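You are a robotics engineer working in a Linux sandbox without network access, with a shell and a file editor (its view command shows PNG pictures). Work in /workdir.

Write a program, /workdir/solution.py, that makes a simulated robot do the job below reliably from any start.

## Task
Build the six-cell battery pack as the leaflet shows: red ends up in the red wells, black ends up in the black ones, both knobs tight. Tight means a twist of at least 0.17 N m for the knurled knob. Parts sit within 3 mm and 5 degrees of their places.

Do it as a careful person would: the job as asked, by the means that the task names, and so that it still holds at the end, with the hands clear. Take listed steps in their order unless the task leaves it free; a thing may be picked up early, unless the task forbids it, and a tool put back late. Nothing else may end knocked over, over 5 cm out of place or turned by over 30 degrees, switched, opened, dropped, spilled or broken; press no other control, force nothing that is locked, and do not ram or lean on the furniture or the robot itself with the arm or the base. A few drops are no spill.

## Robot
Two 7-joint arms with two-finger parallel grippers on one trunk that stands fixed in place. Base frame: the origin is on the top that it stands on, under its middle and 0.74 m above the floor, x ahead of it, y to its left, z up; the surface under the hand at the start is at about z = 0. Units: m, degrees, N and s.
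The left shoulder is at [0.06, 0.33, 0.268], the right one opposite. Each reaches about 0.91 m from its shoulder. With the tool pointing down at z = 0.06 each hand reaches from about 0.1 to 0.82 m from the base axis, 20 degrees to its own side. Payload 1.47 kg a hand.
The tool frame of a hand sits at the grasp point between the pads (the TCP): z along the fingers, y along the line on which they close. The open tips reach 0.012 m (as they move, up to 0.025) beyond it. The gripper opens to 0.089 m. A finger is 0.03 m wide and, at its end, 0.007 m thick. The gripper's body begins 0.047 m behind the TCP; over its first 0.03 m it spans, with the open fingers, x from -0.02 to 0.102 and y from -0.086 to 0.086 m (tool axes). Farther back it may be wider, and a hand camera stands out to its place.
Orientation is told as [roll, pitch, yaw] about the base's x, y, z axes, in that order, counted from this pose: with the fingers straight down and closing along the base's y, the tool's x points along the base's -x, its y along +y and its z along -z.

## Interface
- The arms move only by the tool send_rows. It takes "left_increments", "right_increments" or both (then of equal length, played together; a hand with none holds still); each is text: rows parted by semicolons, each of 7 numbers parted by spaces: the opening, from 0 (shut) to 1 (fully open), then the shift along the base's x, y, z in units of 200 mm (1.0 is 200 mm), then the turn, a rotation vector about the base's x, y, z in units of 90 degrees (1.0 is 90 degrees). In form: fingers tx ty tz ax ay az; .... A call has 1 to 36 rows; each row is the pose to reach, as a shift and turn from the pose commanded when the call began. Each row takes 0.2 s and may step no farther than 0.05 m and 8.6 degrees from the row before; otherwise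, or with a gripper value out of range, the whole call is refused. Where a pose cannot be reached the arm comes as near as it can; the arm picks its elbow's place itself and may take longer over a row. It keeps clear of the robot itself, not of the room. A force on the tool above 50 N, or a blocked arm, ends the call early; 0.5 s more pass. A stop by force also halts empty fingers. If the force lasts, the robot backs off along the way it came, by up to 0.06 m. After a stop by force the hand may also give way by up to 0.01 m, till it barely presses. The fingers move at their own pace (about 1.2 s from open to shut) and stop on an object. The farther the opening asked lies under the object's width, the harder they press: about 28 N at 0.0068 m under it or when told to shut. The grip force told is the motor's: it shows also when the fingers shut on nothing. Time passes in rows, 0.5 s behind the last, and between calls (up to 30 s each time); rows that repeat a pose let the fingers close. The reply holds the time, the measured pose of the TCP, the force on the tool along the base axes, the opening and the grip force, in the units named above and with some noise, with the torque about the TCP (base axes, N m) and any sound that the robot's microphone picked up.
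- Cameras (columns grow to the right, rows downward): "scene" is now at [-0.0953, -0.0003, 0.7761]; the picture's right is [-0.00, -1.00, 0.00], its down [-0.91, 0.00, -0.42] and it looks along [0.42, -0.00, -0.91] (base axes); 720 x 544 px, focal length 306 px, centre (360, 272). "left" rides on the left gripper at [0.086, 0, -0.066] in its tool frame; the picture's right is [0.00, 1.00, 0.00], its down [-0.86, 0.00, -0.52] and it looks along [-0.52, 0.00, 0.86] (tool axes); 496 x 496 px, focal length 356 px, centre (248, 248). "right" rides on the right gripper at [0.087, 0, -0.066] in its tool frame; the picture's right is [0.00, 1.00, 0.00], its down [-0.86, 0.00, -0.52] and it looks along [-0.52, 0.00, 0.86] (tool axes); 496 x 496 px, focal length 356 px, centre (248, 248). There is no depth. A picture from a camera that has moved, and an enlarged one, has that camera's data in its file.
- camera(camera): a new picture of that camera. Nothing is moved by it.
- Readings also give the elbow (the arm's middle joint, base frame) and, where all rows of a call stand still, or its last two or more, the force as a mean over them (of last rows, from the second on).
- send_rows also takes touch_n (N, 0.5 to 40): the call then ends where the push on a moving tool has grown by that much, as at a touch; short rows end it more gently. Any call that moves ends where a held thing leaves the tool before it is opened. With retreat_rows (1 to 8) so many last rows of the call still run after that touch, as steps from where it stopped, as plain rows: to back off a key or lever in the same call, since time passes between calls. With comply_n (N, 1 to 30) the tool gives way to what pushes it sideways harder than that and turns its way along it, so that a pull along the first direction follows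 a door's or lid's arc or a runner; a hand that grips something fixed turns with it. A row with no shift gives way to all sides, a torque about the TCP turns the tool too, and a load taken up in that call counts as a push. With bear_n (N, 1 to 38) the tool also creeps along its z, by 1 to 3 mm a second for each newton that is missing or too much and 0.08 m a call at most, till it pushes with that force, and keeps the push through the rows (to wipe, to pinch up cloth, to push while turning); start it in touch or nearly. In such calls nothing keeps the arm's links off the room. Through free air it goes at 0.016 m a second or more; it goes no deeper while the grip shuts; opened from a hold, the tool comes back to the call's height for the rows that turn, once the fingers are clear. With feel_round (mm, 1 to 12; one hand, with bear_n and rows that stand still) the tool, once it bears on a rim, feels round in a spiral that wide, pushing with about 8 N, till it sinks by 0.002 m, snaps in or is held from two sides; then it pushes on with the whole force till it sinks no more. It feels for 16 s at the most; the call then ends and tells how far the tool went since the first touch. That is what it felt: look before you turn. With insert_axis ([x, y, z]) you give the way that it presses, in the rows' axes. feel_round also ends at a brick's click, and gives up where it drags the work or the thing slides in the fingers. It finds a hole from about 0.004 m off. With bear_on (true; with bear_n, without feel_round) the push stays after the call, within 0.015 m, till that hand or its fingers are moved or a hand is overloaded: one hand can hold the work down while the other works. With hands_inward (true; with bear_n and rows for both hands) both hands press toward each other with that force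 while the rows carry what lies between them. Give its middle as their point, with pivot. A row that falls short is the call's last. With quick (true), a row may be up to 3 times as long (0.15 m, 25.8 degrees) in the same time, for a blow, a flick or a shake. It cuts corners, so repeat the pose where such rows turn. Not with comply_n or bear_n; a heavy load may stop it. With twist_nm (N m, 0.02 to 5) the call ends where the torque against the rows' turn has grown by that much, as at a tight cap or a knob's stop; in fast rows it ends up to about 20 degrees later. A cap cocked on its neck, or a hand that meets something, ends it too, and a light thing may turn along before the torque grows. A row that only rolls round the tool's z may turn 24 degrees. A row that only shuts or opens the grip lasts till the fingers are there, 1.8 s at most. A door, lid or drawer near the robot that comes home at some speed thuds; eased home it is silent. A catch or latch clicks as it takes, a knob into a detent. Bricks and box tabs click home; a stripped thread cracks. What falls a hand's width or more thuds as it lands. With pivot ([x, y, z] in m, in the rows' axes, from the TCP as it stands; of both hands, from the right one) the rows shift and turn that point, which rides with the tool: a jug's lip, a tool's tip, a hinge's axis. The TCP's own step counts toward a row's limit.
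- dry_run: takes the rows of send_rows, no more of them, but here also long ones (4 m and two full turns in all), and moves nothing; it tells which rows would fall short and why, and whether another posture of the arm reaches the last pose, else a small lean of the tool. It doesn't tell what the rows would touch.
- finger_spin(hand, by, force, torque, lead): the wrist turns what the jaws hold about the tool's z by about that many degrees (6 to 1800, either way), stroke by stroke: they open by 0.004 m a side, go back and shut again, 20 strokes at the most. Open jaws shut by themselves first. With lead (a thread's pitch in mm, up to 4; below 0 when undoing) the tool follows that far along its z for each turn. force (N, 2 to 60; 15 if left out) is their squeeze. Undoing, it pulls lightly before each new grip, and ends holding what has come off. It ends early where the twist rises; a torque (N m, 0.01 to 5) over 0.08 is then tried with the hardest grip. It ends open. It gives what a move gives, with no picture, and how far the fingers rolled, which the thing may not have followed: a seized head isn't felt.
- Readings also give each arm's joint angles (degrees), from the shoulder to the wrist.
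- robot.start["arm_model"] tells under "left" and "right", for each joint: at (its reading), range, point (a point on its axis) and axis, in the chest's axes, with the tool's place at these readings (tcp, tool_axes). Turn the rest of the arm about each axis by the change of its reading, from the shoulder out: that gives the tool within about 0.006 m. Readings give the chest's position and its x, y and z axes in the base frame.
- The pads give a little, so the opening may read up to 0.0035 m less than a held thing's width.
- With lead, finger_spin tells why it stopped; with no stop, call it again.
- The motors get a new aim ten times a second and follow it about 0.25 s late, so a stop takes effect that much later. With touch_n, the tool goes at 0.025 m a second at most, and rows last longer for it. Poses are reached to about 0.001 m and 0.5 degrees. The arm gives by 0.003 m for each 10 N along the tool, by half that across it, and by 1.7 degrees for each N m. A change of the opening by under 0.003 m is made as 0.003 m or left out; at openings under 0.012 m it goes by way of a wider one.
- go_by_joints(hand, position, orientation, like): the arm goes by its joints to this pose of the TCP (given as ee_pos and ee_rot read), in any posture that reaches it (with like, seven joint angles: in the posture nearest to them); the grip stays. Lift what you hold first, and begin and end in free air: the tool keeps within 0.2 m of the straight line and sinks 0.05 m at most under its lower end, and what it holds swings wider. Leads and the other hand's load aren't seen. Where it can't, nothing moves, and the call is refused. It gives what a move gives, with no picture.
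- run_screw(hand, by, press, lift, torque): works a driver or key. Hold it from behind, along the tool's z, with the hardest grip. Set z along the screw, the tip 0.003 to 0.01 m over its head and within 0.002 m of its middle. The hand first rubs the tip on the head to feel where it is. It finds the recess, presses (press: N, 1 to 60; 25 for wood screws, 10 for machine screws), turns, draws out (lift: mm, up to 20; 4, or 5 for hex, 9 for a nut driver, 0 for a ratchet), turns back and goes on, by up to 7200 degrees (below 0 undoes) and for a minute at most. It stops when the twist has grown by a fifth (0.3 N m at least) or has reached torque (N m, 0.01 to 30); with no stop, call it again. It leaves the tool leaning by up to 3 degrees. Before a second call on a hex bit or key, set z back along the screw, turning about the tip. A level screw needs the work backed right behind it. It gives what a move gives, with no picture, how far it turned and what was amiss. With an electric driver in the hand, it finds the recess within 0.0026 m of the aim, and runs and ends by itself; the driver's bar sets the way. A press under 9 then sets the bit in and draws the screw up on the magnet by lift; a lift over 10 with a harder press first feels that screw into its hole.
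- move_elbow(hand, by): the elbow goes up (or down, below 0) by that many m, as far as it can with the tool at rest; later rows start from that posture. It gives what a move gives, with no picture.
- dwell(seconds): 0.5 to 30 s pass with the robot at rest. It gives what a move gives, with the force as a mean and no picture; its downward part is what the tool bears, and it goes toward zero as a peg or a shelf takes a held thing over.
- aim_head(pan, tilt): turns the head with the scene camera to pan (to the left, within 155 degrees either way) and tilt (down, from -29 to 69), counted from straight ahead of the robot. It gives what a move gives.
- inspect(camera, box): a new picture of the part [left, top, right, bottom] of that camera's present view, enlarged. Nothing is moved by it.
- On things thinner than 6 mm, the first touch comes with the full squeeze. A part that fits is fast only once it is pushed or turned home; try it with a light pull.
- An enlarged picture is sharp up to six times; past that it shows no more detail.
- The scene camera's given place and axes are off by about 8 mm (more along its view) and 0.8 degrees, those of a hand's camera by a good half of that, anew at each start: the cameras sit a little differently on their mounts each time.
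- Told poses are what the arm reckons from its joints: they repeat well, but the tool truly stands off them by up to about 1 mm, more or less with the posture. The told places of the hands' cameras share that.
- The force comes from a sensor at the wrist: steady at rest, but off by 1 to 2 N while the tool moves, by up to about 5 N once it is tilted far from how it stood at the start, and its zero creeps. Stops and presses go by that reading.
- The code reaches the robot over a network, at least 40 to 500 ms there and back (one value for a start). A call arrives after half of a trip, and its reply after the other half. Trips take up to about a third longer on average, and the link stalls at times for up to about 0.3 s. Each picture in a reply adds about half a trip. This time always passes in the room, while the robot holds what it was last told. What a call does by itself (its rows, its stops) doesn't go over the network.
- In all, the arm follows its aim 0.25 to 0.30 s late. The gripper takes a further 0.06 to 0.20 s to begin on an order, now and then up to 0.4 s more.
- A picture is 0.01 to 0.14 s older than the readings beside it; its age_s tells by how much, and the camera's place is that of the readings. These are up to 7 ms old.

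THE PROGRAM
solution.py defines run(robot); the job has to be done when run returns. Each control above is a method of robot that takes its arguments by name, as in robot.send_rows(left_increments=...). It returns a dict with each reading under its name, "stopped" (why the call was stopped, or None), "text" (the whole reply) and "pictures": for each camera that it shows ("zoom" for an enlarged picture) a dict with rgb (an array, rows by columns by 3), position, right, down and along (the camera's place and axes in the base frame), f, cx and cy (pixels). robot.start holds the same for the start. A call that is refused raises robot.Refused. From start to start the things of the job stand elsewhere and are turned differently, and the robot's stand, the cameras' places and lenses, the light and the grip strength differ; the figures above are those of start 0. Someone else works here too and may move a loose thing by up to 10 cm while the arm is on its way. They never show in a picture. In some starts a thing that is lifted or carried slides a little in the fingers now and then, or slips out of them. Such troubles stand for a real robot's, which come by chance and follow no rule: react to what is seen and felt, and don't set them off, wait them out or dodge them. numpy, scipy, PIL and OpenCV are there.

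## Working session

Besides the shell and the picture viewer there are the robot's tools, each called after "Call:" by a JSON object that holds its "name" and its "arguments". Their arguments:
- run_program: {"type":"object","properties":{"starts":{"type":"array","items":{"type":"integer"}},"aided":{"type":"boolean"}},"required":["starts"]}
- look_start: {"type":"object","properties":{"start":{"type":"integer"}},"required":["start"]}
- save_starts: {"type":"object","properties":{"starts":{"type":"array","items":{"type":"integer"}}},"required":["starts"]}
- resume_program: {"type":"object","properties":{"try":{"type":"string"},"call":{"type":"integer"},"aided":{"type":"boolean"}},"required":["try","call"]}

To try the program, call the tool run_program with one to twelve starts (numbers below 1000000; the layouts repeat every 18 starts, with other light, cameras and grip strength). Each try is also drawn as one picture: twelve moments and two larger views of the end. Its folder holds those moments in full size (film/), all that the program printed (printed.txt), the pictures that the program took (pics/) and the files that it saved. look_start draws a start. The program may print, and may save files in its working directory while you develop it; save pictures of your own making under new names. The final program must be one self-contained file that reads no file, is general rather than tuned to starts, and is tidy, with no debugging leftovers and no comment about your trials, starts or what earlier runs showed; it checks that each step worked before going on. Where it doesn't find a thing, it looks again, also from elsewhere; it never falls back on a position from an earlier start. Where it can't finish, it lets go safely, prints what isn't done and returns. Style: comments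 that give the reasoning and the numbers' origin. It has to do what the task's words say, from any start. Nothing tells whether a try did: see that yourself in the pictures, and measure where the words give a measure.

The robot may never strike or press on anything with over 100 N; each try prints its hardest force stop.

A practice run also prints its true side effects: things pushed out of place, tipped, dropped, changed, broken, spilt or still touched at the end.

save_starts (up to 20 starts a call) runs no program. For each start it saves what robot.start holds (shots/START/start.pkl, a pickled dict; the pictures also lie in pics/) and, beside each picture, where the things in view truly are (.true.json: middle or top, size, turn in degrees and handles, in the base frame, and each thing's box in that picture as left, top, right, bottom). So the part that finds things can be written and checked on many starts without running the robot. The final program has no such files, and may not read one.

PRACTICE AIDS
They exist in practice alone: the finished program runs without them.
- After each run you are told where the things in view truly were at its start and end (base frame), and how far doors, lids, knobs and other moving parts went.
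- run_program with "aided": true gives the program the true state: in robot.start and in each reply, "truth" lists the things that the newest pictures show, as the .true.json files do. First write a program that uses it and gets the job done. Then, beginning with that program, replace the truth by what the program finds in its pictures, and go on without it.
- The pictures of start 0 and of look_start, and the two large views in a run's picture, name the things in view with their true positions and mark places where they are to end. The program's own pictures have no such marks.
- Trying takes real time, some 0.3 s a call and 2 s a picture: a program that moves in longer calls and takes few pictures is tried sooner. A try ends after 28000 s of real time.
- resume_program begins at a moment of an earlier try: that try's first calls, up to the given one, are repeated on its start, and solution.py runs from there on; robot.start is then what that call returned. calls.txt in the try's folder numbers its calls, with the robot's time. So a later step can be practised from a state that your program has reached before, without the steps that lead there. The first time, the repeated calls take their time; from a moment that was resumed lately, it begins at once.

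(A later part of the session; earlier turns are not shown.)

```bash
cd /workdir && for r in runs/041_*; do echo == $r; grep -E "finger_spin" $r/log.txt | grep -v "None" | cut -c1-220 | tail -5; done 2>/dev/null | head -80
```

```text
== runs/041_start100
1581.9     .824 r finger_spin x1 {'hand': 'right', 'by': 720, 'force': 20, 'torque': 0.25, 'lead': 0.8} (321.0 -27.3 140.9|y-117.0 t178.8) op 38.0 g 0 F [-0.9  0.1 -0.6] M [ -2. -15.   0.] q [-25 -18  72 137  22  52 149]
1634.3     .827 r finger_spin x1 {'hand': 'right', 'by': 720, 'force': 20, 'torque': 0.25, 'lead': 0.8} (320.2 -29.0 139.0|y-116.8 t179.7) op 38.0 g 0 F [-0.8  0.6 -0.6] M [ -3. -15.   0.] q [ -7 -11  56 140  13  47 156]
1680.5     .829 r finger_spin x1 {'hand': 'right', 'by': 720, 'force': 20, 'torque': 0.25, 'lead': 0.8} (320.8 -28.5 137.4|y-7.2 t179.7) op 38.0 g 0 F [-1.1  0.6 -0.7] M [ -6. -18.  -1.] q [  1  -9  48 140   9  47  49] e
1729.9     .852 l finger_spin x1 {'hand': 'left', 'by': 720, 'force': 20, 'torque': 0.25, 'lead': 0.8} (320.5 67.5 138.6|y-0.4 t179.5) op 37.2 g 0 F [-0.6  0.6  0.1] M [ -7. -12.   5.] q [ 20 -13  25 145   6  47  40] e0.
1768.1     .867 r finger_spin x1 {'hand': 'right', 'by': 720, 'force': 20, 'torque': 0.25, 'lead': 0.8} (321.1 -27.1 138.7|y24.3 t179.8) op 38.0 g 0 F [-0.5  0.7 -0.5] M [-10. -12.  -1.] q [-14 -13  63 139  15  48  13] e
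== runs/041_start122
1383.2     .683 r finger_spin x1 {'hand': 'right', 'by': 720, 'force': 20, 'torque': 0.25, 'lead': 0.8} (270.5 -29.4 139.4|y-113.2 t179.5) op 37.2 g 0 F [ 0.5 -0.2  0.4] M [7. 9. 2.] q [  1 -20  53 145  22  49 151] e0.55
1423.8     .685 r finger_spin x1 {'hand': 'right', 'by': 720, 'force': 20, 'torque': 0.25, 'lead': 0.8} (270.4 -29.1 139.8|y-64.9 t179.5) op 37.2 g 0 F [ 0.3 -0.2  0.5] M [4. 5. 4.] q [  9 -18  46 145  17  48 107] e0.56 
1438.7     .687 r finger_spin x1 {'hand': 'right', 'by': 720, 'force': 20, 'torque': 0.25, 'lead': 0.8} (270.7 -28.9 139.6|y-90.8 t179.9) op 35.9 g 0 F [0.2 0.  0.6] M [2. 2. 3.] q [  4 -19  50 145  19  49 131] e0.56 the
1489.0     .711 l finger_spin x1 {'hand': 'left', 'by': 720, 'force': 20, 'torque': 0.25, 'lead': 0.8} (271.2 67.6 138.2|y13.9 t179.9) op 37.6 g 0 F [ 0.1  0.5 -0.4] M [-6.  3. -1.] q [ 44 -18   8 151   3  47  62] e0.56 
1529.8     .728 r finger_spin x1 {'hand': 'right', 'by': 720, 'force': 20, 'torque': 0.25, 'lead': 0.8} (271.9 -29.0 136.7|y13.8 t179.7) op 38.0 g 0 F [ 0.3 -0.4  0.6] M [9. 4. 2.] q [ 30 -13  26 145   7  47  36] e0.56 t
== runs/041_start123
1506.5     .667 r finger_spin x1 {'hand': 'right', 'by': 720, 'force': 20, 'torque': 0.25, 'lead': 0.8} (319.6 -77.3 142.6|y-117.6 t179.4) op 38.0 g 0 F [ 0.3 -0.2  0.3] M [ 3.  6. -3.] q [ -7 -20  51 145  21  50 145] e0
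1559.3     .669 r finger_spin x1 {'hand': 'right', 'by': 720, 'force': 20, 'torque': 0.25, 'lead': 0.8} (319.1 -77.9 140.2|y-117.4 t179.6) op 37.6 g 0 F [ 0.2 -0.2  0.2] M [ 1.  6. -3.] q [ -7 -21  50 146  22  49 144] e0
1597.0     .671 r finger_spin x1 {'hand': 'right', 'by': 720, 'force': 20, 'torque': 0.25, 'lead': 0.8} (319.3 -78.1 139.2|y-99.5 t179.2) op 38.0 g 0 F [ 0.3 -0.3  0.2] M [ 5.  7. -2.] q [-10 -21  53 145  22  51 126] e0.
1674.1     .704 l finger_spin x1 {'hand': 'left', 'by': 720, 'force': 20, 'torque': 0.25, 'lead': 0.8} (319.6 18.0 137.7|y-53.3 t179.7) op 37.3 g 0 F [-0.4  0.5 -1.2] M [-6. -8.  0.] q [ 17  -6  33 138   4  46  -6] e0.56
1714.2     .717 r finger_spin x1 {'hand': 'right', 'by': 720, 'force': 20, 'torque': 0.25, 'lead': 0.8} (319.8 -78.2 138.3|y15.9 t179.7) op 37.3 g 0 F [ 0.4 -0.2  0.3] M [ 3. 10. -3.] q [-14 -23  57 145  25  51   8] e0.5
== runs/041_start124
1510.8     .703 r finger_spin x1 {'hand': 'right', 'by': 720, 'force': 20, 'torque': 0.25, 'lead': 0.8} (320.3 -78.5 141.5|y-116.6 t179.3) op 37.6 g 0 F [ 0.2 -1.2 -0.5] M [15.  3. -3.] q [ -8 -21  51 146  21  50 144] e0
1562.5     .705 r finger_spin x1 {'hand': 'right', 'by': 720, 'force': 20, 'torque': 0.25, 'lead': 0.8} (320.7 -78.7 140.0|y-116.9 t179.6) op 37.6 g 0 F [ 0.2 -1.1 -0.3] M [12.  3. -1.] q [ -7 -20  51 146  20  50 145] e0
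1607.7     .706 r finger_spin x1 {'hand': 'right', 'by': 720, 'force': 20, 'torque': 0.25, 'lead': 0.8} (321.0 -78.7 139.6|y-24.5 t179.4) op 37.2 g 0 F [ 0.4 -1.1 -0.4] M [12.  5. -1.] q [  7 -16  36 146  13  48  58] e0.
1656.6     .727 l finger_spin x1 {'hand': 'left', 'by': 720, 'force': 20, 'torque': 0.25, 'lead': 0.8} (321.2 18.4 137.2|y-52.3 t179.9) op 37.2 g 0 F [0.3 0.5 0.5] M [-3.  4. -2.] q [ -9  -8  59 138  10  47 -10] e0.56 th
1693.2     .740 r finger_spin x1 {'hand': 'right', 'by': 720, 'force': 20, 'torque': 0.25, 'lead': 0.8} (320.1 -77.8 138.3|y7.8 t179.9) op 38.1 g 0 F [ 0.3 -1.  -0.8] M [11.  1. -1.] q [ -8 -21  52 146  22  49  19] e0.55
== runs/041_start125
1882.4     .1009 l finger_spin x1 {'hand': 'left', 'by': 720, 'force': 20, 'torque': 0.25, 'lead': 0.8} (320.0 71.8 139.8|y170.8 t179.0) op 38.0 g 0 F [ 0.2  0.9 -0.1] M [-13.   4.  -2.] q [  40  -12    5  145    0   47 
1923.1     .1012 l finger_spin x1 {'hand': 'left', 'by': 720, 'force': 20, 'torque': 0.25, 'lead': 0.8} (319.7 72.2 138.7|y-157.5 t179.6) op 38.0 g 0 F [ 0.6  0.8 -0. ] M [-9.  8. -2.] q [  37  -12    8  146    3   46 -1
1936.7     .1014 l finger_spin x1 {'hand': 'left', 'by': 720, 'force': 20, 'torque': 0.25, 'lead': 0.8} (319.5 72.2 138.6|y-167.8 t179.8) op 36.0 g 0 F [ 0.6  1.  -0.1] M [-12.  10.  -1.] q [  38  -13    7  146    2   46
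1962.8     .1027 l finger_spin x1 {'hand': 'left', 'by': 720, 'force': 20, 'torque': 0.25, 'lead': 0.8} (321.1 168.2 139.1|y-99.4 t179.6) op 37.2 g 0 F [ 0.6  0.6 -0.3] M [-7.  7. -2.] q [ 25 -25   7 157   5  48 -72] e0.
1983.8     .1034 l finger_spin x1 {'hand': 'left', 'by': 720, 'force': 20, 'torque': 0.25, 'lead': 0.8} (320.5 72.0 136.9|y-35.0 t179.7) op 37.2 g 0 F [ 0.5  1.  -0.2] M [-13.   7.  -2.] q [ 16 -14  28 146   9  46   3] e
== runs/041_start126
2118.1     .1081 r finger_spin x1 {'hand': 'right', 'by': 720, 'force': 20, 'torque': 0.25, 'lead': 0.8} (269.7 -28.4 139.5|y-103.9 t179.9) op 38.0 g 0 F [ 0.1 -0.5 -0.6] M [11.  3.  0.] q [  0 -20  54 145  22  50 142] e
2155.1     .1082 r finger_spin x1 {'hand': 'right', 'by': 720, 'force': 20, 'torque': 0.25, 'lead': 0.8} (270.1 -29.1 139.3|y-55.5 t179.8) op 37.6 g 0 F [ 0.2 -0.4 -0.7] M [7. 8. 0.] q [ 10 -17  45 145  16  48  98] e0.56
2169.3     .1084 r finger_spin x1 {'hand': 'right', 'by': 720, 'force': 20, 'torque': 0.25, 'lead': 0.8} (269.9 -28.4 138.9|y-70.3 t179.8) op 37.2 g 0 F [ 0.4 -0.5 -0.5] M [9. 6. 0.] q [  8 -18  47 145  17  48 112] e0.56
2215.1     .1106 l finger_spin x1 {'hand': 'left', 'by': 720, 'force': 20, 'torque': 0.25, 'lead': 0.8} (271.0 67.6 137.8|y-39.0 t179.9) op 37.2 g 0 F [ 0.   0.1 -0.8] M [-2.  0. -4.] q [ 30 -20  21 152  10  47   5] e0.5
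2252.7     .1121 r finger_spin x1 {'hand': 'right', 'by': 720, 'force': 20, 'torque': 0.25, 'lead': 0.8} (270.2 -28.4 137.6|y-4.4 t179.8) op 37.2 g 0 F [ 0.5 -0.5 -0.3] M [10.  8.  0.] q [ 37 -12  19 146   5  47  55] e0.
== runs/041_start127
2247.9     .1136 r finger_spin x1 {'hand': 'right', 'by': 720, 'force': 20, 'torque': 0.25, 'lead': 0.8} (320.2 -128.5 141.7|y-126.3 t179.1) op 37.6 g 0 F [ 0.  -0.7 -0.1] M [12. -2. -3.] q [-14 -31  51 151  31  55 140] 
2299.8     .1138 r finger_spin x1 {'hand': 'right', 'by': 720, 'force': 20, 'torque': 0.25, 'lead': 0.8} (320.4 -128.4 140.5|y-126.8 t179.0) op 37.6 g 0 F [-0.1 -0.7 -0.1] M [11. -4. -2.] q [-10 -28  47 151  27  53 143] 
2348.9     .1140 r finger_spin x1 {'hand': 'right', 'by': 720, 'force': 20, 'torque': 0.25, 'lead': 0.8} (319.7 -128.3 139.2|y-56.8 t179.6) op 37.2 g 0 F [-0.1 -0.6 -0.2] M [ 7. -2. -2.] q [  2 -25  36 152  19  49  80] e
2383.6     .1156 r finger_spin x1 {'hand': 'right', 'by': 720, 'force': 20, 'torque': 0.25, 'lead': 0.8} (321.0 -32.8 138.4|y-29.4 t179.9) op 37.2 g 0 F [ 0.2 -0.6 -0.2] M [ 9.  4. -2.] q [ 14  -8  35 140   6  47  73] e0
2406.4     .1163 r finger_spin x1 {'hand': 'right', 'by': 720, 'force': 20, 'torque': 0.25, 'lead': 0.8} (320.4 -128.4 136.9|y12.9 t179.8) op 38.0 g 0 F [-0.1 -0.5 -0.1] M [ 6. -2. -3.] q [ 18 -21  20 153  10  48  17] e0
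== runs/041_start128
1851.3     .942 r finger_spin x1 {'hand': 'right', 'by': 720, 'force': 20, 'torque': 0.25, 'lead': 0.8} (269.8 -78.7 140.1|y-109.4 t179.6) op 36.0 g 0 F [ 0.2 -0.1  0.5] M [-2.  2. -1.] q [  4 -28  46 152  26  52 139] e0
1901.7     .944 r finger_spin x1 {'hand': 'right', 'by': 720, 'force': 20, 'torque': 0.25, 'lead': 0.8} (269.5 -78.5 139.6|y9.3 t179.5) op 36.0 g 0 F [0.1 0.2 0.2] M [-7. -1. -1.] q [ 25 -22  25 152  12  49  32] e0.56 it
1917.8     .946 r finger_spin x1 {'hand': 'right', 'by': 720, 'force': 20, 'torque': 0.25, 'lead': 0.8} (269.3 -78.8 139.3|y31.7 t179.8) op 36.8 g 0 F [0.2 0.1 0.5] M [-5.  3. -1.] q [ 29 -22  21 153  10  48  10] e0.56 t
1967.8     .968 l finger_spin x1 {'hand': 'left', 'by': 720, 'force': 20, 'torque': 0.25, 'lead': 0.8} (270.7 17.1 137.6|y-24.4 t179.8) op 38.4 g 0 F [0.3 0.5 0.2] M [-6.  4. -3.] q [ 32 -11  24 144   6  46  26] e0.56 th
2005.7     .982 r finger_spin x1 {'hand': 'right', 'by': 720, 'force': 20, 'torque': 0.25, 'lead': 0.8} (269.8 -77.6 137.9|y70.4 t179.8) op 37.2 g 0 F [ 0.2 -0.2  0.3] M [-1.  2. -1.] q [  3 -29  47 152  27  52 -42] e0.5
== runs/041_start129
1756.6     .879 r finger_spin x1 {'hand': 'right', 'by': 720, 'force': 20, 'torque': 0.25, 'lead': 0.8} (269.7 -28.6 140.9|y-112.6 t179.8) op 38.1 g 0 F [ 0.   1.9 -0.1] M [-29.   0.   3.] q [  1 -20  53 145  21  50 151]
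1794.9     .880 r finger_spin x1 {'hand': 'right', 'by': 720, 'force': 20, 'torque': 0.25, 'lead': 0.8} (269.9 -29.3 139.8|y-61.5 t179.5) op 38.1 g 0 F [-0.2  1.6  0.1] M [-24.  -3.   3.] q [ 11 -16  44 145  16  48 104] 
1808.8     .882 r finger_spin x1 {'hand': 'right', 'by': 720, 'force': 20, 'torque': 0.25, 'lead': 0.8} (269.7 -29.7 139.6|y-73.4 t180.0) op 37.6 g 0 F [-0.2  1.7 -0.2] M [-26.  -3.   3.] q [  9 -17  46 145  17  48 115] 
1855.6     .904 l finger_spin x1 {'hand': 'left', 'by': 720, 'force': 20, 'torque': 0.25, 'lead': 0.8} (270.4 66.1 138.6|y-106.7 t179.9) op 38.1 g 0 F [0.  0.1 0.7] M [-2.  2. -1.] q [  8 -24  43 150  22  50 -72] e0.55 t
1889.9     .917 r finger_spin x1 {'hand': 'right', 'by': 720, 'force': 20, 'torque': 0.25, 'lead': 0.8} (269.5 -28.5 138.6|y40.6 t179.9) op 36.0 g 0 F [ 0.1  1.3 -0.1] M [-20.   0.   4.] q [ -9 -26  63 144  29  52  -8] e
== runs/041_start130
1603.4     .755 l finger_spin x1 {'hand': 'left', 'by': 720, 'force': 20, 'torque': 0.25, 'lead': 0.8} (319.3 -28.7 141.1|y167.1 t179.4) op 36.5 g 0 F [-0.  -0.5  0.7] M [ 6. -4.  0.] q [   2    3   53  130   -4   48 -13
1655.5     .757 l finger_spin x1 {'hand': 'left', 'by': 720, 'force': 20, 'torque': 0.25, 'lead': 0.8} (318.3 -28.9 138.4|y166.7 t179.3) op 36.5 g 0 F [-0.1 -0.7  0.6] M [13. -3.  0.] q [  16    3   38  130   -3   48 -13
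1693.2     .759 l finger_spin x1 {'hand': 'left', 'by': 720, 'force': 20, 'torque': 0.25, 'lead': 0.8} (318.6 -28.3 137.2|y-137.3 t179.8) op 36.5 g 0 F [ 0.1 -0.8  0.6] M [13.  0.  0.] q [ 21   3  34 130  -2  48 -82] e0.
1723.3     .772 l finger_spin x1 {'hand': 'left', 'by': 720, 'force': 20, 'torque': 0.25, 'lead': 0.8} (320.0 67.1 137.9|y-111.0 t179.8) op 38.4 g 0 F [ 0.  -0.7  0.6] M [9. 1. 0.] q [ 21 -12  25 145   7  47 -71] e0.56 t
1764.0     .788 r finger_spin x1 {'hand': 'right', 'by': 720, 'force': 20, 'torque': 0.25, 'lead': 0.8} (319.4 -28.9 135.6|y-7.0 t179.9) op 37.1 g 0 F [ 0.6  0.1 -0.5] M [-3.  6.  3.] q [ 30  -6  20 140   3  46  54] e0.5
== runs/041_start131
1263.2     .599 r finger_spin x1 {'hand': 'right', 'by': 720, 'force': 20, 'torque': 0.25, 'lead': 0.8} (322.0 -26.9 142.5|y-116.5 t178.7) op 35.9 g 0 F [-0.1 -0.5 -0. ] M [6. 1. 1.] q [ -8 -10  56 138  12  49 157] e0.56
1314.8     .601 r finger_spin x1 {'hand': 'right', 'by': 720, 'force': 20, 'torque': 0.25, 'lead': 0.8} (320.7 -28.4 140.3|y-117.0 t179.4) op 35.9 g 0 F [-0.2 -0.5 -0.2] M [ 6. -4.  1.] q [ -6 -11  55 139  12  48 156] e0
1360.8     .603 r finger_spin x1 {'hand': 'right', 'by': 720, 'force': 20, 'torque': 0.25, 'lead': 0.8} (321.4 -27.9 139.3|y5.2 t179.8) op 35.9 g 0 F [ 0.1 -0.4 -0.1] M [6. 3. 2.] q [  2  -9  46 139   9  47  37] e0.56 th
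1409.9     .624 l finger_spin x1 {'hand': 'left', 'by': 720, 'force': 20, 'torque': 0.25, 'lead': 0.8} (320.9 67.8 138.2|y14.1 t179.7) op 37.2 g 0 F [-0.3  0.5  0.8] M [-8. -5. -3.] q [ 29 -12  16 145   4  46  56] e0.56 
1450.9     .640 r finger_spin x1 {'hand': 'right', 'by': 720, 'force': 20, 'torque': 0.25, 'lead': 0.8} (320.8 -26.7 138.0|y75.2 t179.9) op 37.2 g 0 F [ 0.2 -0.4 -0.1] M [5. 3. 1.] q [  3  -9  46 140   9  47 -33] e0.56 t
== runs/041_start132
1369.0     .707 r finger_spin x1 {'hand': 'right', 'by': 720, 'force': 20, 'torque': 0.25, 'lead': 0.8} (319.8 -28.8 141.4|y-111.9 t179.4) op 37.4 g 0 F [-0.2  0.7 -0.2] M [-9. -4. -1.] q [ 14  -8  34 140   7  47 156] e0
1421.1     .709 r finger_spin x1 {'hand': 'right', 'by': 720, 'force': 20, 'torque': 0.25, 'lead': 0.8} (319.5 -28.3 139.1|y-112.6 t179.7) op 37.4 g 0 F [-0.3  0.5 -0.4] M [-9. -8.  0.] q [ 14  -7  34 139   5  47 158] e0
1469.9     .710 r finger_spin x1 {'hand': 'right', 'by': 720, 'force': 20, 'torque': 0.25, 'lead': 0.8} (319.6 -28.7 138.1|y31.4 t179.6) op 37.1 g 0 F [-0.3  0.7 -0.3] M [-12.  -9.   0.] q [ 25  -7  24 140   3  46  15] e
1515.2     .730 l finger_spin x1 {'hand': 'left', 'by': 720, 'force': 20, 'torque': 0.25, 'lead': 0.8} (319.7 66.9 137.9|y13.8 t179.7) op 38.2 g 0 F [-0.8 -1.1  0. ] M [ 14. -12.   1.] q [ 37 -12   8 146   2  46  58] e0.
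1555.2     .746 r finger_spin x1 {'hand': 'right', 'by': 720, 'force': 20, 'torque': 0.25, 'lead': 0.8} (319.0 -28.9 137.0|y66.0 t179.6) op 38.2 g 0 F [-0.5  0.6 -0.2] M [-11. -13.  -1.] q [  3  -9  45 140   9  47 -24] e
```

```bash
cd /workdir && awk '$1>900 && $1<1040' runs/041_start125/log.txt | cut -c1-170 | head -70
```

```text
 900.9     .567 l send_rows x2  (320.4 93.0 124.8|y-89.7 t175.8) op 46.8 g 28 F [-0.1  0.8 -0.5] M [-12.   0.  -1.] q [ 34 -16   8 152   8  40 -54] e0.56 
 901.9     .568 l send_rows x2  (320.2 94.2 124.4|y-89.7 t175.8) op 46.8 g 27 F [-0.1  0.9 -0.5] M [-13.  -1.  -1.] q [ 34 -16   8 153   8  40 -55] e0.56 
 901.9 miss [-0.2  0.3] d[-0.4  0.1  5.3] r[ 0.3 -0.3  0.1]
 903.6     .569 l send_rows x10 {'touch_n': 3} (320.6 93.8 121.4|y-89.7 t175.8) op 46.8 g 28 F [ 0.   1.4 -0.2] M [-16.   4.  -1.] q [ 34 -15   8 153   8  40 -55] e0.56 s
 903.6 peck (0, 0, 0) short 0 left 2.3 d[ 0.4 -0.4 -3. ] r[0. 0. 0.]
 905.0     .570 l send_rows x4  (320.9 93.6 121.4|y-89.7 t175.7) op 46.8 g 27 F [-0.8  0.   3.7] M [-11.  11.   1.] q [ 34 -15   8 153   8  39 -55] e0.56 
 905.0 press [-0.7 -0.9  4.2] [-11.  11.   1.]
 906.2     .571 l send_rows x3  (320.5 94.2 123.3|y-89.7 t175.8) op 46.8 g 27 F [ 0.2  0.8 -0.5] M [-13.   3.  -1.] q [ 34 -16   8 153   8  40 -55] e0.56 
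 907.2     .572 l send_rows x2  (320.1 93.2 123.3|y-89.7 t175.8) op 46.8 g 28 F [ 0.2  1.  -0.4] M [-14.   4.   0.] q [ 34 -16   8 153   8  40 -54] e0.56 
 908.5     .573 l send_rows x9 {'touch_n': 3} (319.6 92.9 121.6|y-89.7 t175.8) op 46.8 g 27 F [ 0.1  1.  -0.4] M [-13.   2.  -1.] q [ 34 -15   8 153   8  39 -54] e0.56 st
 908.5 peck (-1, -1, 0) short 0 left 2.5 d[-0.6 -1.3 -2.8] r[0. 0. 0.]
 910.0     .574 l send_rows x4  (320.0 92.8 121.5|y-89.7 t175.7) op 46.8 g 27 F [-0.9 -0.2  4. ] M [-9.  7.  1.] q [ 34 -15   8 153   8  39 -54] e0.56 
 910.0 press [-0.8 -1.1  4.5] [-9.  7.  1.]
 911.0     .575 l send_rows x2  (319.7 93.2 123.3|y-89.7 t175.8) op 46.8 g 28 F [ 0.4  0.8 -0.5] M [-12.   7.   0.] q [ 34 -15   8 153   8  40 -54] e0.56 
 912.0     .576 l send_rows x2  (318.0 92.6 123.1|y-89.7 t175.8) op 46.8 g 27 F [ 0.1  0.9 -0.2] M [-12.   3.  -1.] q [ 34 -16   8 153   8  40 -54] e0.56 
 913.5     .577 l send_rows x9 {'touch_n': 3} (318.0 92.2 121.9|y-89.7 t175.8) op 46.8 g 27 F [1.2 0.9 0. ] M [-11.   1.   0.] q [ 34 -16   8 153   8  40 -54] e0.56 stopp
 913.5 peck (-2, -2, 0) short 0 left 2.8 d[-2.2 -2.  -2.5] r[0. 0. 0.]
 914.9     .578 l send_rows x4  (318.4 92.1 121.5|y-89.8 t175.8) op 46.8 g 28 F [0.3 1.2 2.4] M [-10.   6.  -1.] q [ 34 -15   8 153   8  39 -54] e0.56 
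 914.9 press [0.4 0.3 2.9] [-10.   6.  -1.]
 915.9     .579 l send_rows x2  (317.8 92.7 123.8|y-89.7 t175.8) op 46.8 g 27 F [ 0.2  1.  -0.4] M [-14.   3.  -1.] q [ 34 -16   8 153   8  40 -54] e0.56 
 916.9     .580 l send_rows x2  (318.6 94.7 123.9|y-89.7 t175.7) op 46.8 g 28 F [ 0.5  0.9 -0.4] M [-13.   7.  -1.] q [ 34 -16   8 153   8  40 -55] e0.56 
 918.5     .581 l send_rows x9 {'touch_n': 3} (319.4 94.3 121.3|y-89.7 t175.8) op 46.8 g 28 F [0.  1.  0.2] M [-13.   4.  -1.] q [ 34 -15   8 153   8  40 -55] e0.56 stopp
 918.5 peck (-1, 0, 0) short 0 left 2.2 d[-0.8  0.1 -3.1] r[0. 0. 0.]
 919.9     .582 l send_rows x4  (319.4 94.1 121.3|y-89.7 t175.8) op 46.8 g 28 F [0.4 2.2 4.1] M [-4.  2. -1.] q [ 34 -15   8 153   8  39 -54] e0.56 
 919.9 press [0.5 1.3 4.6] [-4.  2. -1.]
 921.1     .583 l send_rows x2  (318.9 94.4 123.2|y-89.7 t175.8) op 46.8 g 27 F [ 0.   0.8 -0.4] M [-12.   1.   0.] q [ 34 -16   8 153   8  40 -55] e0.56 
 922.1     .584 l send_rows x2  (318.8 95.4 123.3|y-89.7 t175.8) op 46.8 g 28 F [ 0.3  0.8 -0.4] M [-11.   5.  -1.] q [ 34 -16   8 153   8  40 -55] e0.56 
 923.6     .585 l send_rows x9 {'touch_n': 3} (319.2 94.8 121.5|y-89.7 t175.8) op 46.8 g 28 F [-0.2  1.2  0.2] M [-16.   1.  -1.] q [ 34 -16   8 153   8  40 -55] e0.56 st
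 923.6 peck (-1, 1, 0) short 0 left 2.4 d[-1.   0.6 -2.9] r[0. 0. 0.]
 925.0     .586 l send_rows x4  (319.5 94.6 121.4|y-89.7 t175.9) op 46.8 g 28 F [-1.2  1.8  4.6] M [-8.  8.  0.] q [ 34 -15   8 153   8  40 -55] e0.56 
 925.0 press [-1.1  0.9  5.1] [-8.  8.  0.]
 926.2     .587 l send_rows x3  (318.7 95.4 123.3|y-89.7 t175.8) op 46.8 g 28 F [ 0.2  0.9 -0.4] M [-13.   4.  -1.] q [ 34 -16   8 153   8  40 -55] e0.56 
 927.3     .588 l send_rows x2  (317.6 96.1 123.4|y-89.7 t175.7) op 46.8 g 27 F [0.3 0.8 0. ] M [-16.   2.   0.] q [ 34 -16   8 153   8  40 -55] e0.56 
 928.9     .589 l send_rows x9 {'touch_n': 3} (318.8 95.5 121.4|y-89.8 t175.7) op 46.8 g 28 F [0.6 0.5 0.4] M [-18.  -1.  -3.] q [ 34 -16   8 153   8  39 -55] e0.56 stopp
 928.9 peck (-2, 2, 0) short 0 left 2.3 d[-1.4  1.3 -3. ] r[-0.1 -0.  -0.1]
 930.4     .590 l send_rows x4  (318.6 95.6 121.4|y-89.8 t175.6) op 46.8 g 27 F [ 1.7 -0.3  3.2] M [-13.   0.  -4.] q [ 34 -16   8 154   8  39 -55] e0.56 
 930.4 press [ 1.8 -1.2  3.7] [-13.   0.  -4.]
 931.6     .591 l send_rows x3  (317.9 96.0 123.4|y-89.7 t175.8) op 46.8 g 28 F [ 0.2  1.  -0.4] M [-15.   5.  -1.] q [ 34 -16   8 153   8  40 -55] e0.56 
 932.6     .592 l send_rows x2  (319.4 93.3 122.9|y-89.7 t175.8) op 46.8 g 27 F [ 0.1  1.  -0.3] M [-15.   2.  -1.] q [ 34 -16   8 153   8  40 -54] e0.56 
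 934.0     .593 l send_rows x8 {'touch_n': 3} (319.8 93.1 121.5|y-89.7 t175.8) op 46.8 g 28 F [0.  1.1 0.1] M [-16.   2.  -1.] q [ 34 -15   8 153   8  39 -54] e0.56 stopp
 934.0 peck (0, -1, 0) short 0 left 2.4 d[-0.4 -1.1 -2.9] r[0. 0. 0.]
 935.5     .594 l send_rows x4  (320.1 92.8 121.5|y-89.7 t175.9) op 46.8 g 27 F [-1.1  1.9  4.5] M [-8. 10.  1.] q [ 34 -15   8 153   8  40 -54] e0.56 
 935.5 press [-1.  1.  5.] [-8. 10.  1.]
 936.5     .595 l send_rows x2  (319.9 93.3 123.5|y-89.7 t175.8) op 46.8 g 28 F [ 0.   0.8 -0.7] M [-13.   1.  -1.] q [ 34 -16   8 153   8  40 -54] e0.56 
 937.5     .596 l send_rows x2  (319.3 95.3 123.3|y-89.7 t175.8) op 46.8 g 28 F [ 0.2  0.8 -0.5] M [-12.   4.   0.] q [ 33 -16   8 153   8  40 -55] e0.56 
 938.9     .597 l send_rows x9 {'touch_n': 3} (319.6 94.9 121.4|y-89.7 t175.8) op 46.8 g 28 F [0.2 1.2 0.2] M [-17.   5.   0.] q [ 33 -16   8 153   8  40 -55] e0.56 stopp
 938.9 peck (0, 1, 0) short 0 left 2.3 d[-0.6  0.7 -3. ] r[0. 0. 0.]
 940.3     .598 l send_rows x4  (319.9 94.7 121.3|y-89.7 t175.9) op 46.8 g 28 F [-1.1  2.   4.7] M [-7. 12.  1.] q [ 33 -15   8 153   8  40 -55] e0.56 
 940.3 press [-1.   1.1  5.2] [-7. 12.  1.]
 941.3     .599 l send_rows x2  (320.0 94.8 123.1|y-89.7 t175.8) op 46.8 g 28 F [ 0.1  1.  -0.4] M [-16.   3.  -1.] q [ 33 -16   8 153   8  40 -55] e0.56 
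 942.3     .600 l send_rows x2  (318.9 95.8 122.9|y-89.7 t175.8) op 46.8 g 28 F [ 0.   1.  -0.3] M [-16.   1.  -1.] q [ 34 -16   8 153   8  40 -55] e0.56 
 943.8     .601 l send_rows x8 {'touch_n': 3} (319.3 95.7 121.3|y-89.7 t175.7) op 46.8 g 27 F [0.3 0.5 0.2] M [-13.   3.  -2.] q [ 33 -16   8 153   8  40 -55] e0.56 stopp
 943.8 peck (-1, 2, 0) short 0 left 2.2 d[-0.9  1.5 -3.1] r[-0.1 -0.  -0. ]
 945.2     .602 l send_rows x4  (319.5 95.7 121.3|y-89.7 t175.8) op 46.8 g 28 F [-1.1  0.6  4.7] M [-6. 10. -1.] q [ 33 -16   8 153   8  40 -55] e0.56 
 945.2 press [-1.  -0.3  5.2] [-6. 10. -1.]
 946.2     .603 l send_rows x2  (318.8 96.8 123.1|y-89.7 t175.8) op 46.8 g 28 F [-0.1  0.7 -0.5] M [-11.  -2.  -1.] q [ 33 -16   8 153   8  40 -55] e0.56 
 947.2     .604 l send_rows x2  (320.8 93.4 123.9|y-89.7 t175.8) op 46.8 g 28 F [-0.1  1.  -0.4] M [-15.   0.  -1.] q [ 33 -15   8 152   8  40 -55] e0.56 
 948.7     .605 l send_rows x9 {'touch_n': 3} (321.4 93.2 121.3|y-89.7 t175.8) op 46.8 g 28 F [0.3 0.8 0. ] M [-14.   6.  -2.] q [ 33 -15   8 153   8  39 -55] e0.56 stopp
 948.7 peck (1, 0, 0) short 0 left 2.2 d[ 1.2 -1.  -3.1] r[0. 0. 0.]
 950.1     .606 l send_rows x4  (321.6 93.0 121.3|y-89.7 t175.8) op 46.8 g 27 F [-1.   1.9  4.7] M [-7. 14. -1.] q [ 33 -15   8 152   8  40 -55] e0.56 
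 950.1 press [-0.9  1.   5.2] [-7. 14. -1.]
 951.1     .607 l send_rows x2  (320.8 93.1 123.3|y-89.7 t175.8) op 46.8 g 28 F [ 0.2  0.7 -0.5] M [-11.   4.  -1.] q [ 33 -15   8 153   8  40 -55] e0.56 
 952.1     .608 l send_rows x2  (319.5 93.8 123.3|y-90.2 t175.8) op 46.8 g 27 F [ 0.2  0.8 -0.6] M [-11.   4.  -1.] q [ 34 -16   8 153   8  40 -55] e0.56 
 953.7     .609 l send_rows x9 {'touch_n': 3} (320.0 94.4 121.5|y-90.2 t175.7) op 46.8 g 28 F [-0.1  1.   0.3] M [-16.   3.   0.] q [ 34 -15   8 153   8  40 -55] e0.56 st
 953.7 peck (0, 0, -0.5) short 0 left 2.4 d[-0.2  0.2 -2.9] r[-0.1 -0.  -0.5]
 955.1     .610 l send_rows x4  (320.3 94.2 121.4|y-90.2 t175.9) op 46.8 g 27 F [-1.2  1.9  4.9] M [-6. 11.  0.] q [ 34 -15   8 153   8  40 -55] e0.56 
 955.1 press [-1.1  1.   5.4] [-6. 11.  0.]
 956.3     .611 l send_rows x3  (320.1 93.9 123.1|y-90.2 t175.8) op 46.8 g 28 F [ 0.3  1.1 -0.3] M [-16.   5.  -1.] q [ 34 -16   8 153   8  40 -55] e0.56 
 957.3     .612 l send_rows x2  (318.8 95.1 123.5|y-90.2 t175.8) op 46.8 g 27 F [ 0.3  1.1 -0.4] M [-16.   6.  -1.] q [ 34 -16   8 153   8  40 -55] e0.56 
 958.7     .613 l send_rows x9 {'touch_n': 3} (319.1 95.0 121.3|y-90.2 t175.8) op 46.8 g 27 F [ 0.   0.9 -0.2] M [-14.   0.  -1.] q [ 34 -16   8 153   8  40 -55] e0.56 st
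```

```bash
cd /workdir && for r in runs/041_*; do echo "== $r: $(grep -E 'finger_spin' $r/log.txt | tail -2 | sed -E 's/.* e0\.[0-9]+ //' | cut -c1-110 | tr '\n' '|')"; done; awk '$1>860 && $1<901' runs/041_start125/log.txt | grep -v send_rows | cut -c1-200 | head -30; echo ...; awk '$1>1022 && $1<1180' runs/041_start125/log.txt | grep -v -E "^ *[0-9.]+ +\.[0-9]+ " | cut -c1-200 | head -40
```

```text
== runs/041_start100: the twist at the wrist rose to the torque asked for fingers rolled: 2.0 strokes: 2|the twist at the wrist rose to the torque asked for fingers rolled: 17.0 strokes: 2|
== runs/041_start122: the twist at the wrist rose to the torque asked for fingers rolled: 1.0 strokes: 2|the twist at the wrist rose to the torque asked for fingers rolled: 1.0 strokes: 2|
== runs/041_start123: the twist at the wrist rose to the torque asked for fingers rolled: 1.0 strokes: 2|the twist at the wrist rose to the torque asked for fingers rolled: 21.0 strokes: 2|
== runs/041_start124: the twist at the wrist rose to the torque asked for fingers rolled: 1.0 strokes: 2|the twist at the wrist rose to the torque asked for fingers rolled: 17.0 strokes: 2|
== runs/041_start125: the twist at the wrist rose to the torque asked for fingers rolled: 1.0 strokes: 2|the twist at the wrist rose to the torque asked for fingers rolled: 1.0 strokes: 2|
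== runs/041_start126: the twist at the wrist rose to the torque asked for fingers rolled: 1.0 strokes: 2|the twist at the wrist rose to the torque asked for fingers rolled: 10.0 strokes: 2|
== runs/041_start127: the twist at the wrist rose to the torque asked for fingers rolled: 0.0 strokes: 2|the twist at the wrist rose to the torque asked for fingers rolled: 1.0 strokes: 2|
== runs/041_start128: the twist at the wrist rose to the torque asked for fingers rolled: 21.0 strokes: 2|the twist at the wrist rose to the torque asked for fingers rolled: 11.0 strokes: 2|
== runs/041_start129: the twist at the wrist rose to the torque asked for fingers rolled: 1.0 strokes: 2|the twist at the wrist rose to the torque asked for fingers rolled: 1.0 strokes: 2|
== runs/041_start130: the twist at the wrist rose to the torque asked for fingers rolled: 21.0 strokes: 2|the twist at the wrist rose to the torque asked for fingers rolled: 11.0 strokes: 2|
== runs/041_start131: the twist at the wrist rose to the torque asked for fingers rolled: 1.0 strokes: 2|the twist at the wrist rose to the torque asked for fingers rolled: 1.0 strokes: 2|
== runs/041_start132: the twist at the wrist rose to the torque asked for fingers rolled: 10.0 strokes: 2|the twist at the wrist rose to the torque asked for fingers rolled: 20.0 strokes: 2|
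 867.7     .542 r go_by_joints x1 {'hand': 'right', 'position': [0.2798855339379622, -0.7298736372701744, 0.29994719958048366], 'like': [-61.194741581290415, -4.432024732375108, 0.0, 110.0260328724079
 867.7 DIRECT bridge l c4.4 w47 gap6 at[-4.  0. 24.] lean+0/+0 yaw-19 -> (320 94 t0) lean+0/+0 yaw-89
 876.7     .548 l move_elbow x1 {'hand': 'left', 'by': 0.3} (249.0 74.4 130.3|y-14.4 t180.0) op 58.8 g 0 F [ 0.3  1.  -0.5] M [-14.   4.   0.] q [ 29 -24  25 155  13  47  29] e0.56  left hand out of r
 881.0     .551 view left
 881.0 confirm d[-0.2  0.3  0. ] r[-0.  -0.   0.1] 0.97
 891.0     .559 view left
 891.0 held d[-0.2  0.  -0.1] r[-0.1  0.5  0.1] 0.96 | loose d[ 0.3  0.  -0.6] r[-0.1  1.1  0.1] 0.96
 898.3     .564 view left
 898.3 held d[ 0.2 -0.   0. ] r[-0. -0.  0.] 0.01 | loose d[0.9 0.  2.5] r[-0.  -5.1  0. ] 0.75
 898.3     .565 view left
 898.3 carrier d[-0.   0.2 -0. ] r[ 0.  -0.   0.1] 1.00
...
1022.5 TROUBLE the bridge does not go in
1079.7 hole 1.00
1079.7 hole 0.99
1079.7 survey co(301.6 -30.6 22.9|y-89.9 t0.0) br(399.9 -1.0 18.0|y149.6 t0.0) kn(284.3 276.5 18.4|y0.3 t0.0) kn(407.1 426.0 18.5|y-0.2 t0.0)
1110.3 examined bridge (400.1 -0.8 18.0|y-30.3 t0.0) 0.94 was (399.9 -1.0 18.0|y149.6 t0.0)
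1124.6 DIRECT bridge l c4.5 w47 gap6 at[ 4.  0. 24.] lean+0/+0 yaw-30 -> (320 94 t0) lean+0/+0 yaw90
1139.3 confirm d[-0.3 -0.   0.2] r[0.  0.  0.1] 0.94
1144.5 held d[-0.2 -0.  -0.1] r[-0.  0.  0.] 0.98 | loose d[ 0.1  0.  -0.5] r[-0.   0.2  0. ] 0.98
1153.2 held d[ 0.3  0.  -0.2] r[-0.1  0.8  0. ] 0.97 | loose d[ 0.8 -0.  -0.6] r[-0.1  1.5  0. ] 0.98
1153.2 carrier d[ 0.6  0.5 -0. ] r[-0. -0. -0.] 0.83
1155.8 miss [ 0.5 -0.2] d[ 0.4 -0.3  6. ] r[ 0.2 -0.3  0.2]
1158.3 peck (0, 0, 0) short 0 left 0.2 d[ 0.3 -0.1 -5.8] r[0. 0. 0.]
1161.1 confirm d[1.1 0.4 0.1] r[ 0.6 -0.   0.1] 0.90
1161.1 DONE bridge 3 (24.6 1.1 54.6|y-179.9 t0.6)
1173.1 review bridge 1 (-25.5 0.4 54.7|y179.1 t0.2) 0.92
1173.1 review bridge 2 (-1.1 -0.0 54.8|y-179.3 t1.9) 0.92
1173.1 review bridge 3 (24.5 1.0 54.6|y-179.9 t1.3) 1.00
```

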